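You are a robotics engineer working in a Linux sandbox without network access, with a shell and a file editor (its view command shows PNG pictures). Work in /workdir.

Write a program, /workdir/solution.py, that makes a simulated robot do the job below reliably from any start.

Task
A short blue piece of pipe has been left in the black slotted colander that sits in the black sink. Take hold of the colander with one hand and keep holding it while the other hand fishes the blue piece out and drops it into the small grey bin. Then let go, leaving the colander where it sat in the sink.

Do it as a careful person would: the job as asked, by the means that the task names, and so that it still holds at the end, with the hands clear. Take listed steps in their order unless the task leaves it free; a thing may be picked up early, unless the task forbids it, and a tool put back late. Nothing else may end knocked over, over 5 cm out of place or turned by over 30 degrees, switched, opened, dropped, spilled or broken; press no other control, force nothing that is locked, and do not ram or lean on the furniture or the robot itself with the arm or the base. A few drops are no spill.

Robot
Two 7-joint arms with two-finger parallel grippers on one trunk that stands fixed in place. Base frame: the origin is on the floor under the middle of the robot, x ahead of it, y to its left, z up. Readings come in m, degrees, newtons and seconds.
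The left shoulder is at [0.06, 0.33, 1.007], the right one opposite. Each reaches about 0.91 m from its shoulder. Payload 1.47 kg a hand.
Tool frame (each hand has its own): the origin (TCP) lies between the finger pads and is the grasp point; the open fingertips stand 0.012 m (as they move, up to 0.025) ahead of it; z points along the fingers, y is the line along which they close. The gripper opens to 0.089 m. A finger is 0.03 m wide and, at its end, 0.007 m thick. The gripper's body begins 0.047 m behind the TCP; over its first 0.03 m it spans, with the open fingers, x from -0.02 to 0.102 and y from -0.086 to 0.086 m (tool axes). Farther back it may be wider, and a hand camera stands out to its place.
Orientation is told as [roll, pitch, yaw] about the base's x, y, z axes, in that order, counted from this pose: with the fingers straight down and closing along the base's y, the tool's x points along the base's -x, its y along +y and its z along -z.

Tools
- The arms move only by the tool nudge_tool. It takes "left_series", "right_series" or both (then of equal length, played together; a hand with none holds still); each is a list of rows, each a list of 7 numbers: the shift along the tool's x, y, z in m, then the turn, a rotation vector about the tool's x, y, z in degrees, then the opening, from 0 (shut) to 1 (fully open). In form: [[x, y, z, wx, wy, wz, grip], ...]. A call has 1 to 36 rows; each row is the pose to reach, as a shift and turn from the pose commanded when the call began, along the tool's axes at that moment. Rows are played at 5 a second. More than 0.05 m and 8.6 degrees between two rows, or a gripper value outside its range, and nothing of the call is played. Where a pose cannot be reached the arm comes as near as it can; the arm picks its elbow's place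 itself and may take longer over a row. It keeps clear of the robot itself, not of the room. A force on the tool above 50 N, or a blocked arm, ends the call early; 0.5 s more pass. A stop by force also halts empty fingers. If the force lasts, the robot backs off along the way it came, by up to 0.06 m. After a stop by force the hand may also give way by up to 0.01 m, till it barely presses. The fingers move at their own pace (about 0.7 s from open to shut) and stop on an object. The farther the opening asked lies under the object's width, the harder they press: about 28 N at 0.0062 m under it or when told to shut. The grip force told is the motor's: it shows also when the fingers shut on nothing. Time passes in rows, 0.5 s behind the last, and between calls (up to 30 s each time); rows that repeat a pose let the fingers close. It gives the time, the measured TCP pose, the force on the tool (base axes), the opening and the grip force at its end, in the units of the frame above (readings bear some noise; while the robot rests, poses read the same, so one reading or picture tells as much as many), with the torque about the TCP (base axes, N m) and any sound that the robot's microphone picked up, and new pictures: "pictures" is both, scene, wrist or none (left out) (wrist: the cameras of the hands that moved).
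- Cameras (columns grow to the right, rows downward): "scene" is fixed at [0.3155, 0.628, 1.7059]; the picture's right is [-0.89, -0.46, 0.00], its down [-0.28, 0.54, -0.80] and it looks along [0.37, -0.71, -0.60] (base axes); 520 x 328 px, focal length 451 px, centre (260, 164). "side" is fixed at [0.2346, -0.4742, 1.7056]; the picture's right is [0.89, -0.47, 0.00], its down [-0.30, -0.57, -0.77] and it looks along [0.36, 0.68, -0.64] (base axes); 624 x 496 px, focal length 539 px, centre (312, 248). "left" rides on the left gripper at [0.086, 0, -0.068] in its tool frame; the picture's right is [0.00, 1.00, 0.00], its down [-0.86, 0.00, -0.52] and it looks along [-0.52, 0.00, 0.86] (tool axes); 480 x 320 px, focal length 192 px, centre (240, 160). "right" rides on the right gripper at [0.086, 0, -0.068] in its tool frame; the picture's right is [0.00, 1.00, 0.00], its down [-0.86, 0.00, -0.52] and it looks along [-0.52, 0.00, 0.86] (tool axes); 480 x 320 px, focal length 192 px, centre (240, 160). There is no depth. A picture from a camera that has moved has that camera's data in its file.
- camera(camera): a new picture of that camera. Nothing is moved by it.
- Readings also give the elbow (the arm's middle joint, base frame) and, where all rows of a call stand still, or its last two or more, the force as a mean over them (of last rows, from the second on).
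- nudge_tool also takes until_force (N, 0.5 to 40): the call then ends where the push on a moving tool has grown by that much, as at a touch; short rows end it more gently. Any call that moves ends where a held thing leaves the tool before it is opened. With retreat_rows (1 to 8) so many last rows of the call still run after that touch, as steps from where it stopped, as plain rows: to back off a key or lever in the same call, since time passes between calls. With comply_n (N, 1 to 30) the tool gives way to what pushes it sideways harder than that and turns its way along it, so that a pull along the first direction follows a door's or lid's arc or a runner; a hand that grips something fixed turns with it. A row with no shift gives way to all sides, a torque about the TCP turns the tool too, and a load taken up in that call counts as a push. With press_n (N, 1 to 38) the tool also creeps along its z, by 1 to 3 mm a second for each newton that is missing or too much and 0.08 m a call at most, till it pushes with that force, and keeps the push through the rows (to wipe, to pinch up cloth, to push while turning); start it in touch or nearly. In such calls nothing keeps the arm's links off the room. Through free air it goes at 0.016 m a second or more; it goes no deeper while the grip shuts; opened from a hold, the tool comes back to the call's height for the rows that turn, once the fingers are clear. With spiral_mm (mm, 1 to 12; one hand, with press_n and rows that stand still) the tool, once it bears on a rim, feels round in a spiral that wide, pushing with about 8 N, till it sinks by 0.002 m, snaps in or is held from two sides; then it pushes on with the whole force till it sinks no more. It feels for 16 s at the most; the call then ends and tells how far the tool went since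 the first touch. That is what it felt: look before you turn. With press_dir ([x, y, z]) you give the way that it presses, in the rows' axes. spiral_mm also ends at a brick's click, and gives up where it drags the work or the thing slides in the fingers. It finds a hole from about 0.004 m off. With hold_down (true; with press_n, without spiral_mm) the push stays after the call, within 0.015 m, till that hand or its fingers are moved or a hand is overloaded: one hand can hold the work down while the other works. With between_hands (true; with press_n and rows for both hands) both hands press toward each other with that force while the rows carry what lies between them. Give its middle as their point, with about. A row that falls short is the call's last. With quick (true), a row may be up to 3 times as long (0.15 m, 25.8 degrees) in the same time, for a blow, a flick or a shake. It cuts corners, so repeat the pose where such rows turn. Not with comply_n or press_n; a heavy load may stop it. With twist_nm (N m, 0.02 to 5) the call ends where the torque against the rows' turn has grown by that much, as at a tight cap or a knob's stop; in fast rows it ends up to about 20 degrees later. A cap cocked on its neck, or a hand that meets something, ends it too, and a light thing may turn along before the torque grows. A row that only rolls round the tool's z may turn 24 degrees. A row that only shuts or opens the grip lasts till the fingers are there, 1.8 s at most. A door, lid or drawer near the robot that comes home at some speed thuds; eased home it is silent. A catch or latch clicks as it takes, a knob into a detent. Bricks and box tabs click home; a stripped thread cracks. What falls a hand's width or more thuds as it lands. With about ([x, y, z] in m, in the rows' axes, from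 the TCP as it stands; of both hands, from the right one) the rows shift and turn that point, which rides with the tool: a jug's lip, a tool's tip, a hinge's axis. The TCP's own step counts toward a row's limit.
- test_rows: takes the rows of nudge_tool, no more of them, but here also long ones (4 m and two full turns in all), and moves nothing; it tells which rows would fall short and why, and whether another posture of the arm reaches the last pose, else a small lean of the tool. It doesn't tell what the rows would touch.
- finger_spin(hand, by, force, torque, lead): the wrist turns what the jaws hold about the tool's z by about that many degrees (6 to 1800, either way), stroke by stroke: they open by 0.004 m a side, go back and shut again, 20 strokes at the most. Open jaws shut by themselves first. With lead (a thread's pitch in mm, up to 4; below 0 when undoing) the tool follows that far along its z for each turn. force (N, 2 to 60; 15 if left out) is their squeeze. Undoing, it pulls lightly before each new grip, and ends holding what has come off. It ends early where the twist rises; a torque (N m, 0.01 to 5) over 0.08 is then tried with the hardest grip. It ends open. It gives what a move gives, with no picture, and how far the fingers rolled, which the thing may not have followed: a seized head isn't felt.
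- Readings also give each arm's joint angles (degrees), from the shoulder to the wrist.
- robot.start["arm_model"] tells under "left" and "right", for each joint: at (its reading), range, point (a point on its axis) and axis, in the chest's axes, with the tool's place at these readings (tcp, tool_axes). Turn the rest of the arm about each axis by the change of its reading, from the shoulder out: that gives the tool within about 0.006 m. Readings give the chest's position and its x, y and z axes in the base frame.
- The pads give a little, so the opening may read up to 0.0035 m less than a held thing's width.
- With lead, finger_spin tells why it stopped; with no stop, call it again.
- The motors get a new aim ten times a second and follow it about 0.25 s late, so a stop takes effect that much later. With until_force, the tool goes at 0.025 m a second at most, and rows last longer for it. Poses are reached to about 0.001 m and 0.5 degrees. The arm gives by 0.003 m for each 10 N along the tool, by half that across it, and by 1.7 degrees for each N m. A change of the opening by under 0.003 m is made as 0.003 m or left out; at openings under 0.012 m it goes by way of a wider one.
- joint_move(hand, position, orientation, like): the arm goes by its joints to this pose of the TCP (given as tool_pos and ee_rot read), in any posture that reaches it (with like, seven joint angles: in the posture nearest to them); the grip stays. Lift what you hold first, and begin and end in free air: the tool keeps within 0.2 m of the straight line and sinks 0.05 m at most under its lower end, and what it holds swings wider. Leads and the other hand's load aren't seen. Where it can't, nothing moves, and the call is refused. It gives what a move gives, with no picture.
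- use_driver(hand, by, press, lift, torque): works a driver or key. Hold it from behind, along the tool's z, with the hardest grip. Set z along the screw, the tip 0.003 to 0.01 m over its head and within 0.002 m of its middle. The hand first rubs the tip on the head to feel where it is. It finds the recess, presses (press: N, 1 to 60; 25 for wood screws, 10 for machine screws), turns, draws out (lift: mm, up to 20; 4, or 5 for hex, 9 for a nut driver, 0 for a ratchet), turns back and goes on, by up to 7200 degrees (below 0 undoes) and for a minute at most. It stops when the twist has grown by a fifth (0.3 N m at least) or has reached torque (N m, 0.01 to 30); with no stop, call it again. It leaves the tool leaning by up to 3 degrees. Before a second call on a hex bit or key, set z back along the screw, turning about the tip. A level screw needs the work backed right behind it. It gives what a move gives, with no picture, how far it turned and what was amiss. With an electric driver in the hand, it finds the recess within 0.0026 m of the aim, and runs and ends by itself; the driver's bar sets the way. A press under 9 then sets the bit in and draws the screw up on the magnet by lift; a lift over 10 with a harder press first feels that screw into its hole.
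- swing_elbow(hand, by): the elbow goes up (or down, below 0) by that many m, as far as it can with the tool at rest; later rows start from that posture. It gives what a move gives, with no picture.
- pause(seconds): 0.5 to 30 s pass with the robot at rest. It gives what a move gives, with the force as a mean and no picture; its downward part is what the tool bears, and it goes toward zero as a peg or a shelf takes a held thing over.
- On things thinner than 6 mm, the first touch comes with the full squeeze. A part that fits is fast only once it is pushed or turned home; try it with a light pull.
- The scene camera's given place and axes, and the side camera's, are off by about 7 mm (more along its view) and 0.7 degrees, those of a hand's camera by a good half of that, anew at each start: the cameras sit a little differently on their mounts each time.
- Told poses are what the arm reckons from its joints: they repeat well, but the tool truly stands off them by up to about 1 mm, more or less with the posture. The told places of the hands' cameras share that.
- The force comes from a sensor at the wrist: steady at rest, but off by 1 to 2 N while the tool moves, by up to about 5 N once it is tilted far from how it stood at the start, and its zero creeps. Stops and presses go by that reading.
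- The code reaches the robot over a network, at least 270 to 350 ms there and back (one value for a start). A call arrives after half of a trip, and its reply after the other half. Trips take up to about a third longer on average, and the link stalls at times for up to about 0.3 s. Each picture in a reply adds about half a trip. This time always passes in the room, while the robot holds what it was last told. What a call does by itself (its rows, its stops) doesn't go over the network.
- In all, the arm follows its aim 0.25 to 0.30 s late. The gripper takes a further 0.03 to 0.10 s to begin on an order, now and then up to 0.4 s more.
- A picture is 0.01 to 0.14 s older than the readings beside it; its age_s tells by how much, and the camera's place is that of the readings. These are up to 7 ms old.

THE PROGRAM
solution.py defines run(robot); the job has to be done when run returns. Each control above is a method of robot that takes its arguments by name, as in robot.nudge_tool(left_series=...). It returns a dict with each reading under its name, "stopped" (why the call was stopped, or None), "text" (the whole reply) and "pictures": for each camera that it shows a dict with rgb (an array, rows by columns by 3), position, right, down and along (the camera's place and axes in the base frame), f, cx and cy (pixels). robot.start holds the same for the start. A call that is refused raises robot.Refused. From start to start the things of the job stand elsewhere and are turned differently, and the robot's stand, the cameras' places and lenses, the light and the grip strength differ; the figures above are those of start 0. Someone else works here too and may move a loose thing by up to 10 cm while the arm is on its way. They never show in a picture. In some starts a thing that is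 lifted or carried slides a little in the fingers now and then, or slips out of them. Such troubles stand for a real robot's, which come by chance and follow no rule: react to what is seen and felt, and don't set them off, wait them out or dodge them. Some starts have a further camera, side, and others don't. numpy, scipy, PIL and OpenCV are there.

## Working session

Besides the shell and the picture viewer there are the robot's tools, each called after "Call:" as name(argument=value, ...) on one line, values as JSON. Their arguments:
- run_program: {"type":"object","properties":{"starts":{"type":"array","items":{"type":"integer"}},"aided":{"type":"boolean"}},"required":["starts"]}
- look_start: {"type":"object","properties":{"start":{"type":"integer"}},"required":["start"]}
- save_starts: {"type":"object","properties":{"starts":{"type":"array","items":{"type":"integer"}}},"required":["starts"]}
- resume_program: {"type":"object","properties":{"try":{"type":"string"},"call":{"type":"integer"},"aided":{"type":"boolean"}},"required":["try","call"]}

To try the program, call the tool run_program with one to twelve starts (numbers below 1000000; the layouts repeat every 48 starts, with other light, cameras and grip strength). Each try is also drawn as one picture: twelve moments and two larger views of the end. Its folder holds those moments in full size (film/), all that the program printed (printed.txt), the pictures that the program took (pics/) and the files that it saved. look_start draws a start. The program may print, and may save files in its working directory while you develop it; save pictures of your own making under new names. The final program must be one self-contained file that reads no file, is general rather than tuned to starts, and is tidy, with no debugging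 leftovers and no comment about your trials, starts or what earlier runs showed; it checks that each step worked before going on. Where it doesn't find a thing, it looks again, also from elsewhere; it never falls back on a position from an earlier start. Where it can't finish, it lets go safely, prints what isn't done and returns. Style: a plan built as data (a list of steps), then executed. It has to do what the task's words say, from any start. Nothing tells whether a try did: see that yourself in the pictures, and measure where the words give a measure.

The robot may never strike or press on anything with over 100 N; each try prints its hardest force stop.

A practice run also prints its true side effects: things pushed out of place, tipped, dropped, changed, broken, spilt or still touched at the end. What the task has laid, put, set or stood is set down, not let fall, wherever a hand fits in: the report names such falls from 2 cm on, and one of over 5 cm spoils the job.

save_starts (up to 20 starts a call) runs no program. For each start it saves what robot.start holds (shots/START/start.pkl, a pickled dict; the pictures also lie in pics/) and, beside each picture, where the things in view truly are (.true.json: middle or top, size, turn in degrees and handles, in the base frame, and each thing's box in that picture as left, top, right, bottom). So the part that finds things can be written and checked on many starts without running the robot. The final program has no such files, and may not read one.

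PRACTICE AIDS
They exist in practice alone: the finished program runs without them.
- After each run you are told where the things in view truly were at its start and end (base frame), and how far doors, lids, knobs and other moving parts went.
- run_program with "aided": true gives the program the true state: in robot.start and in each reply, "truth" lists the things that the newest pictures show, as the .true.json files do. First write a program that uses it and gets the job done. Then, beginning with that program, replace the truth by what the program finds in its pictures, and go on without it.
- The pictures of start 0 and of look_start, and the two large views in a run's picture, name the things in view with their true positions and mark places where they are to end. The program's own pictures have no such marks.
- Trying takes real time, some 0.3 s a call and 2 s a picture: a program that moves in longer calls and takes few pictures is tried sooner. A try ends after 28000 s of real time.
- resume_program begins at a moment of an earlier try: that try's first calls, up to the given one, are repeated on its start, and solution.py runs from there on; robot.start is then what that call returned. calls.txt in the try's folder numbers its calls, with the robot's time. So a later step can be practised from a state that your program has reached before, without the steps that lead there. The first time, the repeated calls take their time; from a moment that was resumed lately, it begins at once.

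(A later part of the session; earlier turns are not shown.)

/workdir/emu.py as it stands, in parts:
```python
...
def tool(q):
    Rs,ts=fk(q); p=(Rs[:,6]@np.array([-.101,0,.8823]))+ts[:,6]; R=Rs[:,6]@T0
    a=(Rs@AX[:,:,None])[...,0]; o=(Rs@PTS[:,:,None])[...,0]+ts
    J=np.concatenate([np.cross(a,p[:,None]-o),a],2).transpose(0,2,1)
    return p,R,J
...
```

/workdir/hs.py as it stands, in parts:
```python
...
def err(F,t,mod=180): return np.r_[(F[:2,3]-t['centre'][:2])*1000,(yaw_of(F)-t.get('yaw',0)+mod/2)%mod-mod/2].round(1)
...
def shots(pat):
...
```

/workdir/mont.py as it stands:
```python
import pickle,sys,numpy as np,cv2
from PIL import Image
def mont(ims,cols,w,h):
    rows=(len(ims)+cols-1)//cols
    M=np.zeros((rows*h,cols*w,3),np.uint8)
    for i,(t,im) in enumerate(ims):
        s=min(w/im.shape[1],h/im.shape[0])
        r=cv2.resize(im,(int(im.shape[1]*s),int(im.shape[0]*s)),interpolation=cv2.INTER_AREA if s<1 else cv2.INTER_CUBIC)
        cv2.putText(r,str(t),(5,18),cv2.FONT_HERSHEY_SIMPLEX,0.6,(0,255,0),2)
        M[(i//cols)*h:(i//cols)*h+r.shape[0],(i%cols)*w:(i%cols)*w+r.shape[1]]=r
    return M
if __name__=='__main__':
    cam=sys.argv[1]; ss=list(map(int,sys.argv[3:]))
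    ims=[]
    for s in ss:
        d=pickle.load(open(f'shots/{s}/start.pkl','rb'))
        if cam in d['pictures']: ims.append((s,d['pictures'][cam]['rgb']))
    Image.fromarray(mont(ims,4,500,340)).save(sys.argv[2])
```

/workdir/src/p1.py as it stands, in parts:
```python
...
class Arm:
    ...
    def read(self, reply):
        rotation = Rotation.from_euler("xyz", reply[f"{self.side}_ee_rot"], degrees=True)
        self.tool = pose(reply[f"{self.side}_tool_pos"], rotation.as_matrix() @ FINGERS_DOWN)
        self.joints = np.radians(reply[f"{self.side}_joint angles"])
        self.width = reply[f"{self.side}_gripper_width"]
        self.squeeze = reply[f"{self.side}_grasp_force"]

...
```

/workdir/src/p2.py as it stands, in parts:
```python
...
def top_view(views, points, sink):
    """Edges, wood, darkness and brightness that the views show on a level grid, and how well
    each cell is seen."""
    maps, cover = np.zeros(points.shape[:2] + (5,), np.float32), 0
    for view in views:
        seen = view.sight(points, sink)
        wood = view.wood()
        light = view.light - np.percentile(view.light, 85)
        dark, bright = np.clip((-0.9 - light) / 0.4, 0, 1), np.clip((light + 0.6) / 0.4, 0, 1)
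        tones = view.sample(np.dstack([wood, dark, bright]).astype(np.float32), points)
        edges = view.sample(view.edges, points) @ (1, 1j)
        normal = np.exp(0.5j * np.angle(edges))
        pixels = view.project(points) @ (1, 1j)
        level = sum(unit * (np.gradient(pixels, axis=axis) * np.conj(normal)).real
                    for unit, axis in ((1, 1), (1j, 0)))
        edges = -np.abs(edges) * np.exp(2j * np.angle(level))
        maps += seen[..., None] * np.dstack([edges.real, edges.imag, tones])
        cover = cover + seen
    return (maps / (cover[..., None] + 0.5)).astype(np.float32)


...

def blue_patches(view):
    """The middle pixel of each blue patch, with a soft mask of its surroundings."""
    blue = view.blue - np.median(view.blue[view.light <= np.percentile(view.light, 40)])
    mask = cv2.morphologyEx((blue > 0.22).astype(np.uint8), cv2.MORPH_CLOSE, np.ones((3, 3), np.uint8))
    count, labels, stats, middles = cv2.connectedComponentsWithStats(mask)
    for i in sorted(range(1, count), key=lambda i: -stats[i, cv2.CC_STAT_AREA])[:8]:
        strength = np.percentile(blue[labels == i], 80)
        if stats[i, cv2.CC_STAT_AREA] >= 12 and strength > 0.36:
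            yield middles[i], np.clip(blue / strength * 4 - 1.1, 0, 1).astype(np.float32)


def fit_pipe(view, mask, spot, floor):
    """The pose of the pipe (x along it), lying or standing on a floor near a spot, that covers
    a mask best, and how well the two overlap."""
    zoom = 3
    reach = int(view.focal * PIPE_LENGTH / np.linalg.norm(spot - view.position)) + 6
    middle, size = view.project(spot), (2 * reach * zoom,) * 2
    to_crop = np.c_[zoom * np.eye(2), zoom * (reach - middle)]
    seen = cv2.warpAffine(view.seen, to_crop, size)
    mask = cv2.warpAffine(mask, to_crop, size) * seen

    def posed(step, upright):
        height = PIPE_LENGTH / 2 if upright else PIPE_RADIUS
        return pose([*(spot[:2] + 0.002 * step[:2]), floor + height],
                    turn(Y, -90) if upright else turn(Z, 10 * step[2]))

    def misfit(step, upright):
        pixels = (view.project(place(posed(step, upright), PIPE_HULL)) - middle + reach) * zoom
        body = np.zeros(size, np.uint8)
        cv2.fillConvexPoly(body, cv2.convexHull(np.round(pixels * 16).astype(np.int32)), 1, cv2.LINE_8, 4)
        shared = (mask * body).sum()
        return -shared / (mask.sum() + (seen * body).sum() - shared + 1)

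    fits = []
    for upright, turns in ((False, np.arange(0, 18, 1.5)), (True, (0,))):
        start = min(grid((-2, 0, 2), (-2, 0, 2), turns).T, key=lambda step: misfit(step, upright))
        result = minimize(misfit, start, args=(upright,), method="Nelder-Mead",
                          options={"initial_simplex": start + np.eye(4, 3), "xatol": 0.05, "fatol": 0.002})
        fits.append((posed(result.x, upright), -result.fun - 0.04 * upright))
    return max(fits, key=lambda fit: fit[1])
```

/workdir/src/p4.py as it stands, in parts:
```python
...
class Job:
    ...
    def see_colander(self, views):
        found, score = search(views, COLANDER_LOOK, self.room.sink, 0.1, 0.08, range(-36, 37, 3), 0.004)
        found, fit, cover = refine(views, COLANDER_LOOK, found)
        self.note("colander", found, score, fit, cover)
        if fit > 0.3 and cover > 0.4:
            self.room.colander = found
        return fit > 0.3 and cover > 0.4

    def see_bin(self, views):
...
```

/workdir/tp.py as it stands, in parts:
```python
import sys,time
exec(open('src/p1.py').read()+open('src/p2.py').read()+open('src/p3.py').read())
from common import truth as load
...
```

View /workdir/view/a.png

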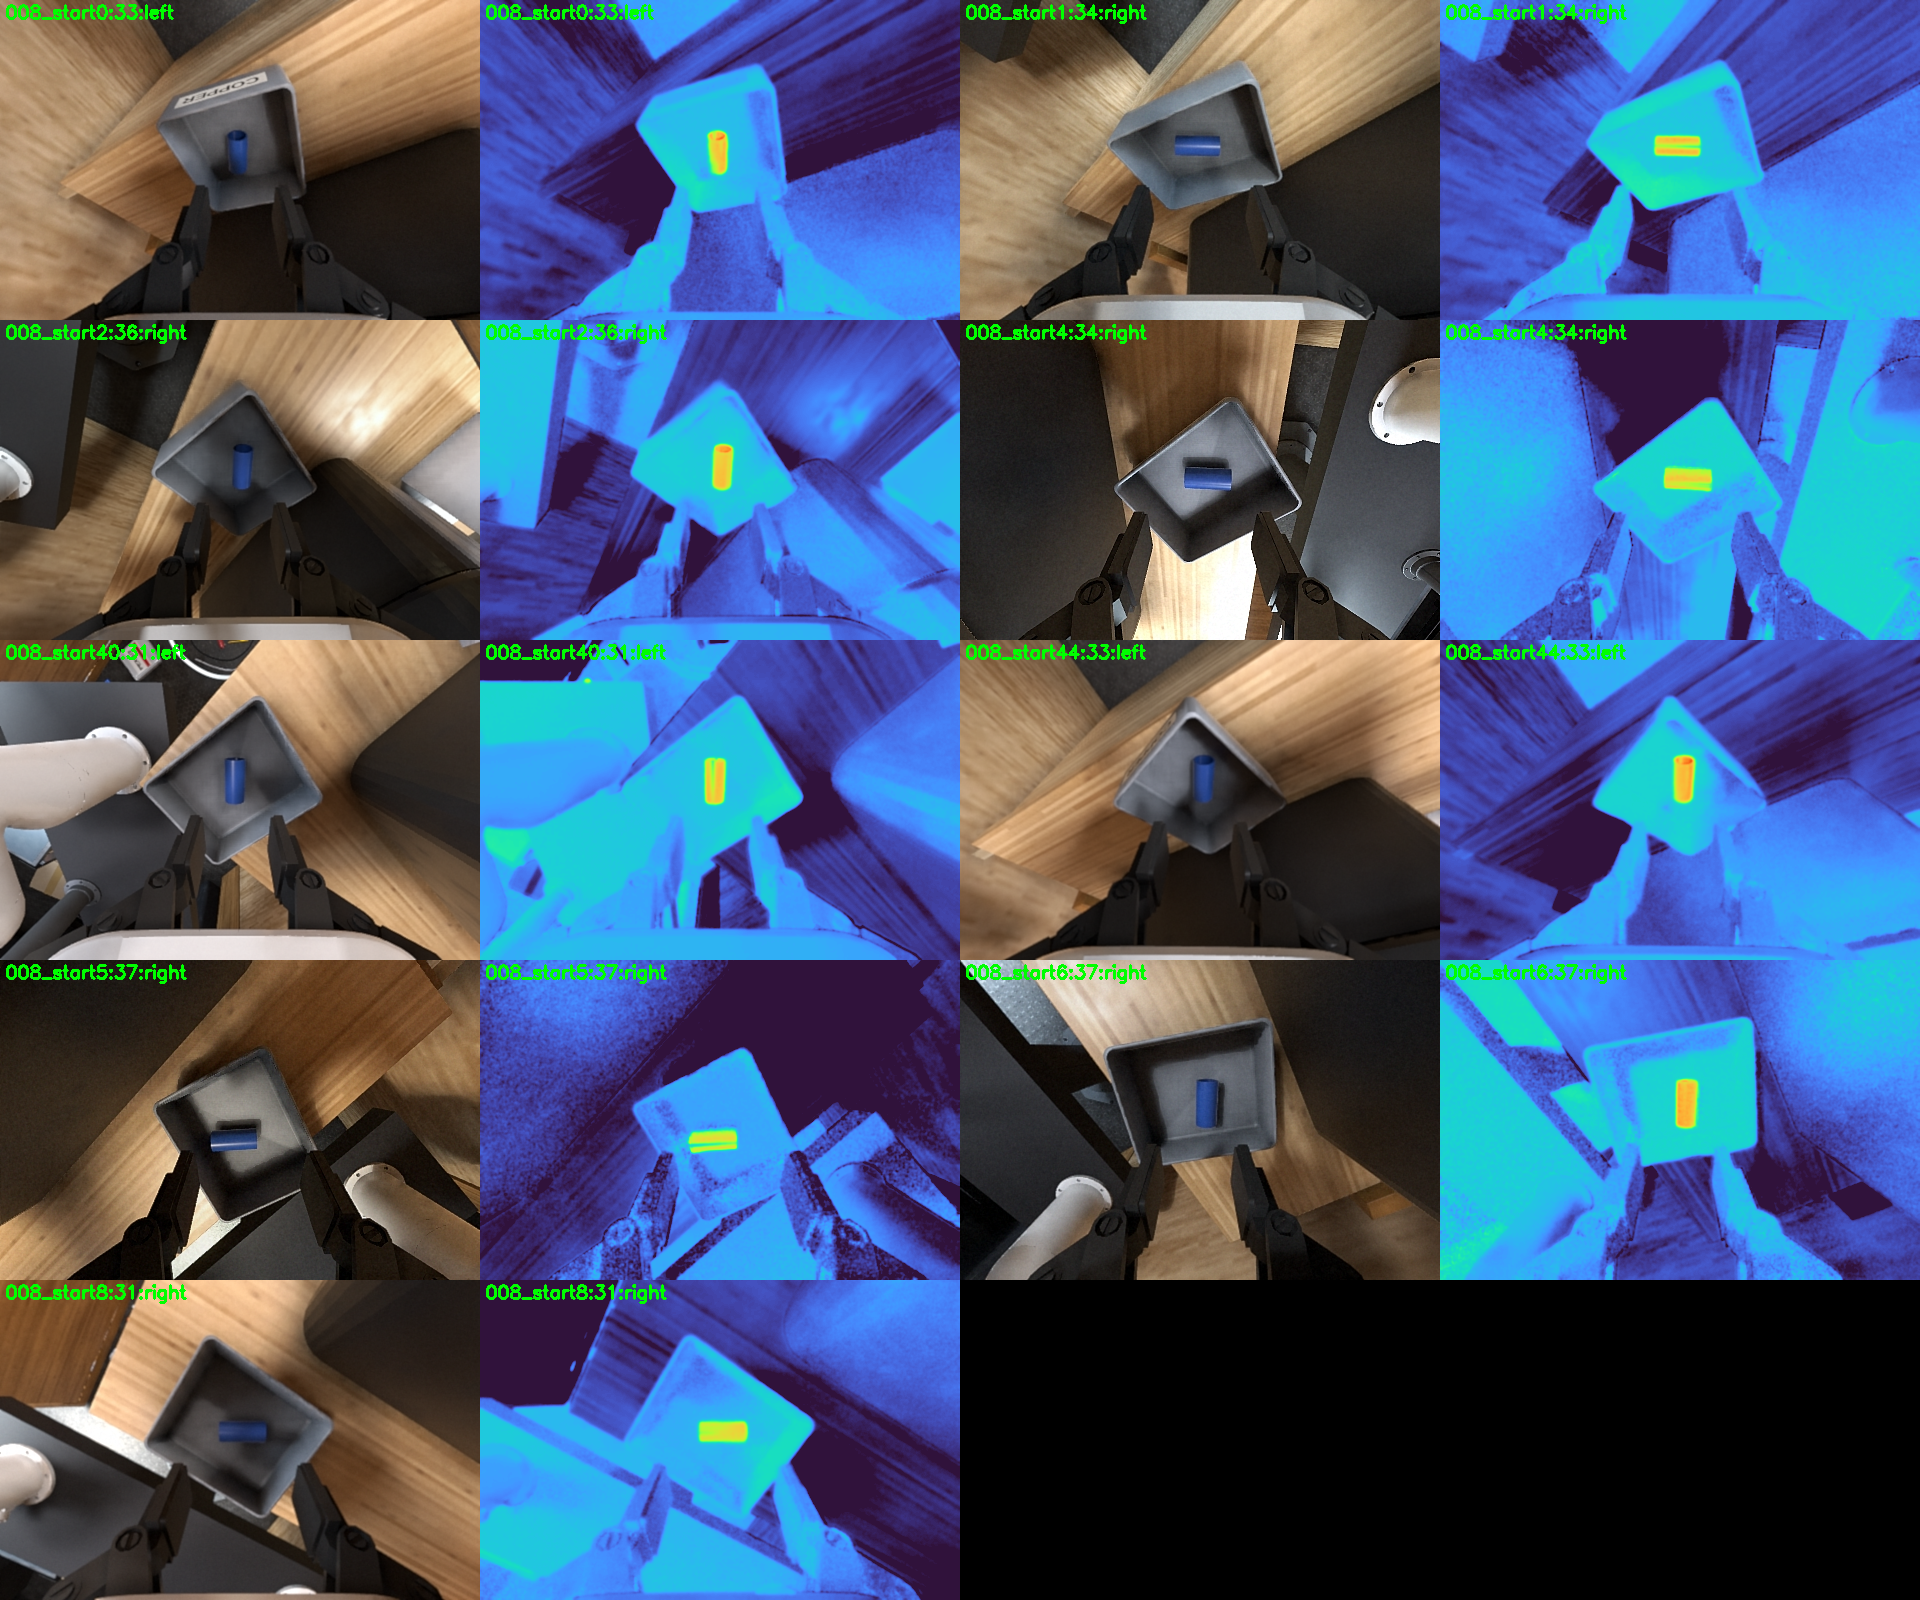

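```bash
cd /workdir && python - <<'EOF'
s=open('src/p2.py').read()
a=s.index('def blue_patches'); b=s.index('def fit_pipe')
s=s[:a]+'''def blue_patches(view):
    """The middle pixel of each patch that is bluer than its surroundings, and a soft mask of it."""
    mask = cv2.morphologyEx((view.blue > 0.33).astype(np.uint8), cv2.MORPH_CLOSE, np.ones((5, 5), np.uint8))
    count, labels, stats, middles = cv2.connectedComponentsWithStats(mask)
    for i in sorted(range(1, count), key=lambda i: -stats[i, cv2.CC_STAT_AREA])[:8]:
        patch = (labels == i).astype(np.uint8)
        around = cv2.dilate(patch, np.ones((25, 25), np.uint8)) > cv2.dilate(patch, np.ones((9, 9), np.uint8))
        if stats[i, cv2.CC_STAT_AREA] >= 10 and around.any():
            ground, peak = np.median(view.blue[around]), np.percentile(view.blue[patch > 0], 80)
            if peak - ground > 0.25:
                yield middles[i], np.clip((view.blue - ground) / (peak - ground) * 4 - 1.2, 0, 1)


'''+s[b:]
s=s.replace("(cover[..., None] + 0.5)","(cover[..., None] + 0.15)")
open('src/p2.py','w').write(s)
EOF
cat > t2.py <<'EOF'
from hs import *
for tag,job,c,mk,th,rgb in shots(sys.argv[1]):
    if c not in job.arms or int(tag.split(':')[1])<5: continue
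    v=mk(); a=job.arms[c]; N=[]; job.note=lambda *w: N.append(w)
    if a.tool[2,3]<1.06:
        job.see_bin([v]); w=N[-1]; print(tag,'bin',np.array(w[2:]),err(w[1],th['parts bin'],90),'yaw',err(w[1],th['parts bin'])[2])
    elif a.tool[2,3]>1.2:
        job.see_colander([v]); w=N[-1]; print(tag,'   col w%.2f'%a.width,np.array(w[2:]),err(w[1],th['sink colander']))
EOF
python t2.py 'runs/008*' | sort -k2,3 | cut -c1-100
```

```text
008_start0:11:right    col w0.03 [0.37 0.9  0.58] [ 0.  -4.   0.7]
008_start1:13:left    col w0.03 [0.37 0.91 0.73] [ 2.9 -5.   0.1]
008_start21:13:left    col w0.03 [0.13 0.69 0.63] [-1.8 48.2  0.1]
008_start2:13:left    col w0.03 [0.23 0.89 0.76] [1.  5.2 0.1]
008_start3:12:left    col w0.03 [0.47 0.91 0.78] [ 2.9 -3.2  0.4]
008_start40:11:right    col w0.03 [0.34 0.9  0.51] [-4.9 -7.7  1.2]
008_start44:11:right    col w0.03 [0.37 0.87 0.58] [-2.2 -1.6  2. ]
008_start4:13:left    col w0.03 [0.38 0.88 0.8 ] [ 3.2 -0.7  0.3]
008_start5:11:left    col w0.03 [0.19 0.77 0.66] [-1.7 32.   0.1]
008_start6:11:left    col w0.03 [0.23 0.61 0.69] [ 2.4 29.2  0.1]
008_start7:13:left    col w0.03 [0.04 0.53 0.56] [ 0.2 80.   1. ]
008_start8:11:left    col w0.03 [0.16 0.79 0.63] [-0.6 48.4 -0.2]
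008_start0:18:left    col w0.04 [0.23 0.89 0.53] [ 0.  -5.4  0.8]
008_start2:20:right    col w0.04 [0.3  0.92 0.53] [-5.2 -0.3 -0.2]
008_start40:18:left    col w0.04 [0.29 0.93 0.5 ] [ 0.4 -4.2  0.9]
008_start44:18:left    col w0.04 [0.31 0.95 0.55] [-1.5 -7.5 -0.3]
008_start6:24:right    col w0.04 [0.27 0.8  0.52] [-0.5  4.2 -0.2]
008_start0:10:left    col w0.06 [0.37 0.8  0.76] [-1.8 -3.2  0.4]
008_start0:15:left    col w0.06 [0.35 0.8  0.71] [-0.5 -3.2  1.3]
008_start0:7:left    col w0.06 [0.4  0.81 0.8 ] [-2.  -3.3  0.2]
008_start1:12:right    col w0.06 [0.41 0.82 0.83] [-2.9 -4.   0.5]
008_start1:17:right    col w0.06 [0.41 0.83 0.8 ] [-3.  -4.1  0.4]
008_start1:19:right    col w0.06 [0.31 0.66 0.79] [-2.3 -0.   1. ]
008_start1:39:left    col w0.06 [0.42 0.8  0.95] [-4.  -0.2  0.4]
008_start1:8:right    col w0.06 [0.44 0.82 0.84] [-4.7 -3.8 -0.1]
008_start21:12:right    col w0.06 [0.35 0.83 0.82] [4.3 3.9 0.1]
008_start21:17:right    col w0.06 [0.4  0.8  0.78] [0.1 3.8 0. ]
008_start21:19:right    col w0.06 [0.13 0.75 0.62] [4.1 3.1 0.8]
008_start21:29:right    col w0.06 [0.1  0.74 0.29] [1.7 1.5 2.2]
008_start21:30:right    col w0.06 [0.1  0.75 0.29] [1.5 1.2 2.4]
008_start21:31:right    col w0.06 [0.1  0.74 0.29] [1.8 1.7 2.2]
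008_start21:32:right    col w0.06 [0.11 0.74 0.29] [1.8 1.7 2.2]
008_start21:8:right    col w0.06 [0.28 0.83 0.83] [0.4 3.  0.3]
008_start2:12:right    col w0.06 [0.48 0.88 0.81] [-4.   2.2 -0.4]
008_start2:17:right    col w0.06 [0.46 0.89 0.77] [-4.6  2.5 -0.5]
008_start2:8:right    col w0.06 [0.51 0.89 0.82] [-4.1  2.5 -0.4]
008_start3:11:right    col w0.06 [0.37 0.74 0.81] [1.3 0.1 0.9]
008_start3:16:right    col w0.06 [0.37 0.73 0.77] [-3.4  0.2  0.7]
008_start3:18:right    col w0.06 [0.35 0.66 0.77] [-0.4  2.4  1.8]
008_start3:7:right    col w0.06 [0.4  0.73 0.84] [-0.   0.2  1.7]
008_start40:10:left    col w0.06 [0.31 0.76 0.7 ] [-5.2  1.3  0.3]
008_start40:15:left    col w0.06 [0.31 0.77 0.67] [-1.2 -2.8  1. ]
008_start40:36:right    col w0.06 [0.48 0.83 0.9 ] [-0.9 -3.5  1. ]
008_start40:7:left    col w0.06 [0.37 0.78 0.78] [-5.5  1.4  0.2]
008_start44:10:left    col w0.06 [0.39 0.87 0.71] [-5.7 -2.8 -0.4]
008_start44:15:left    col w0.06 [0.37 0.89 0.64] [-5.3 -3.2  0.1]
008_start44:38:right    col w0.06 [0.59 0.87 0.94] [-1.7 -4.6  0.6]
008_start44:7:left    col w0.06 [0.49 0.89 0.78] [-5.8 -2.7 -0.6]
008_start4:12:right    col w0.06 [0.32 0.78 0.8 ] [1.9 2.7 1. ]
008_start4:17:right    col w0.06 [0.36 0.77 0.77] [2.6 3.7 1. ]
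008_start4:19:right    col w0.06 [0.26 0.7  0.62] [ 3.7  3.2 -0.2]
008_start4:39:left    col w0.06 [0.42 0.79 0.95] [-0.3  1.5  0.2]
008_start4:8:right    col w0.06 [0.38 0.8  0.83] [1.8 3.3 1. ]
008_start5:10:right    col w0.06 [0.29 0.74 0.78] [-0.3 -6.5  0. ]
008_start5:15:right    col w0.06 [0.29 0.71 0.73] [-1.3 -5.4  0.6]
008_start5:17:right    col w0.06 [0.14 0.56 0.64] [-1.5 -1.8  2. ]
008_start5:6:right    col w0.06 [0.34 0.72 0.85] [-0.1 -5.8 -0.2]
008_start6:10:right    col w0.06 [0.36 0.71 0.8 ] [-3.   0.1  0.4]
008_start6:15:right    col w0.06 [0.34 0.71 0.76] [-2.8 -0.4  0.7]
008_start6:17:right    col w0.06 [0.26 0.7  0.78] [-1.6  4.7 -0.2]
008_start6:21:right    col w0.06 [0.26 0.67 0.78] [0.1 4.2 1.1]
008_start6:42:left    col w0.06 [0.43 0.79 0.99] [-0.4 -0.3 -0.9]
008_start6:6:right    col w0.06 [0.41 0.73 0.85] [-1.9  1.3  0.7]
008_start7:12:right    col w0.06 [0.29 0.7  0.8 ] [-0.8 -2.2  0.3]
008_start7:17:right    col w0.06 [0.35 0.71 0.78] [-1.2 -1.7  0.5]
008_start7:19:right    col w0.06 [0.24 0.67 0.75] [ 3.9 -3.   0.6]
008_start7:8:right    col w0.06 [0.35 0.72 0.85] [-0.7 -1.9  0.3]
008_start8:10:right    col w0.06 [0.32 0.8  0.78] [-1.6 -2.4  0.3]
008_start8:15:right    col w0.06 [0.35 0.8  0.75] [-1.1 -2.5  0.3]
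008_start8:17:right    col w0.06 [0.21 0.7  0.66] [ 0.8 -0.3  2.1]
008_start8:37:left    col w0.06 [0.45 0.85 0.89] [-0.2 -2.2  0.8]
008_start8:6:right    col w0.06 [0.38 0.83 0.84] [-1.  -2.1  0. ]
008_start5:37:right bin [0.31 0.78 0.8 ] [-2.4 -3.5 -0.2] yaw -0.2
008_start5:38:right bin [0.31 0.78 0.8 ] [-2.1 -3.3 -0.5] yaw -0.5
008_start5:39:right bin [0.31 0.77 0.8 ] [-2.3 -3.5 -0.2] yaw -0.2
008_start5:40:right bin [0.31 0.79 0.8 ] [-2.3 -3.4 -0.2] yaw -0.2
008_start2:36:right bin [0.36 0.8  0.84] [-0.9 -2.4 -0. ] yaw -0.0
008_start2:37:right bin [0.36 0.81 0.84] [-0.8 -2.3  0. ] yaw 0.0
008_start2:38:right bin [0.36 0.8  0.84] [-0.9 -2.3  0. ] yaw 0.0
008_start2:40:right bin [0.36 0.81 0.84] [-1.  -2.4  0. ] yaw 0.0
008_start5:34:right bin [0.36 0.82 0.78] [-1.9 -3.2 -0.8] yaw -0.8
008_start2:39:right bin [0.37 0.81 0.84] [-1.  -2.2 -0.1] yaw -0.1
008_start5:25:right bin [0.37 0.53 0.88] [ 14.6 -19.9   0.1] yaw -89.9
008_start5:28:right bin [0.37 0.81 0.79] [-2.2 -3.4 -0.2] yaw -0.2
008_start5:31:right bin [0.38 0.53 0.89] [ 14.2 -19.5  -0.5] yaw 89.5
008_start6:32:right bin [0.38 0.86 0.84] [-0.2 -0.7  0.1] yaw 0.1
008_start8:26:right bin [0.38 0.75 0.81] [ 2.  -2.2  0.5] yaw 0.5
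008_start44:27:left bin [0.4  0.79 0.79] [ 0.6 -1.2 -0.5] yaw -0.5
008_start0:27:left bin [0.41 0.59 0.82] [-9.3 -5.6  1.4] yaw 1.4
008_start8:31:right bin [0.44 0.83 0.89] [ 1.8 -1.8  0.2] yaw 0.2
008_start44:33:left bin [0.46 0.82 0.84] [-0.3 -0.7  0.3] yaw 0.3
008_start40:26:left bin [0.49 0.79 0.76] [ 0.4 -1.9 -0.3] yaw -0.3
008_start6:37:right bin [0.49 0.87 0.87] [-0.2 -0.2 -0.4] yaw -0.4
008_start4:28:right bin [0.52 0.78 0.8 ] [1.  0.3 0.2] yaw 0.2
008_start0:34:left bin [0.53 0.85 0.8 ] [ 2.1  0.7 -0.3] yaw -0.3
008_start0:33:left bin [0.54 0.85 0.8 ] [ 2.2  0.8 -0.3] yaw -0.3
008_start0:35:left bin [0.55 0.86 0.8 ] [ 2.3  0.6 -0.6] yaw -0.6
008_start0:36:left bin [0.55 0.86 0.8 ] [ 2.3  0.7 -0.5] yaw -0.5
008_start0:37:left bin [0.55 0.86 0.8 ] [ 2.2  0.8 -0.4] yaw -0.4
008_start2:30:right bin [0.55 0.81 0.79] [-0.1 -1.5  0.7] yaw 0.7
008_start4:34:right bin [0.55 0.88 0.86] [ 1.5 -0.1 -0.1] yaw -0.1
008_start1:28:right bin [0.56 0.82 0.83] [ 0.9 -2.5 -0.1] yaw -0.1
008_start40:31:left bin [0.61 0.81 0.8 ] [ 0.1 -1.4 -0.7] yaw -0.7
008_start1:34:right bin [0.7  0.86 0.9 ] [ 0.9 -2.3 -0.2] yaw -0.2
```

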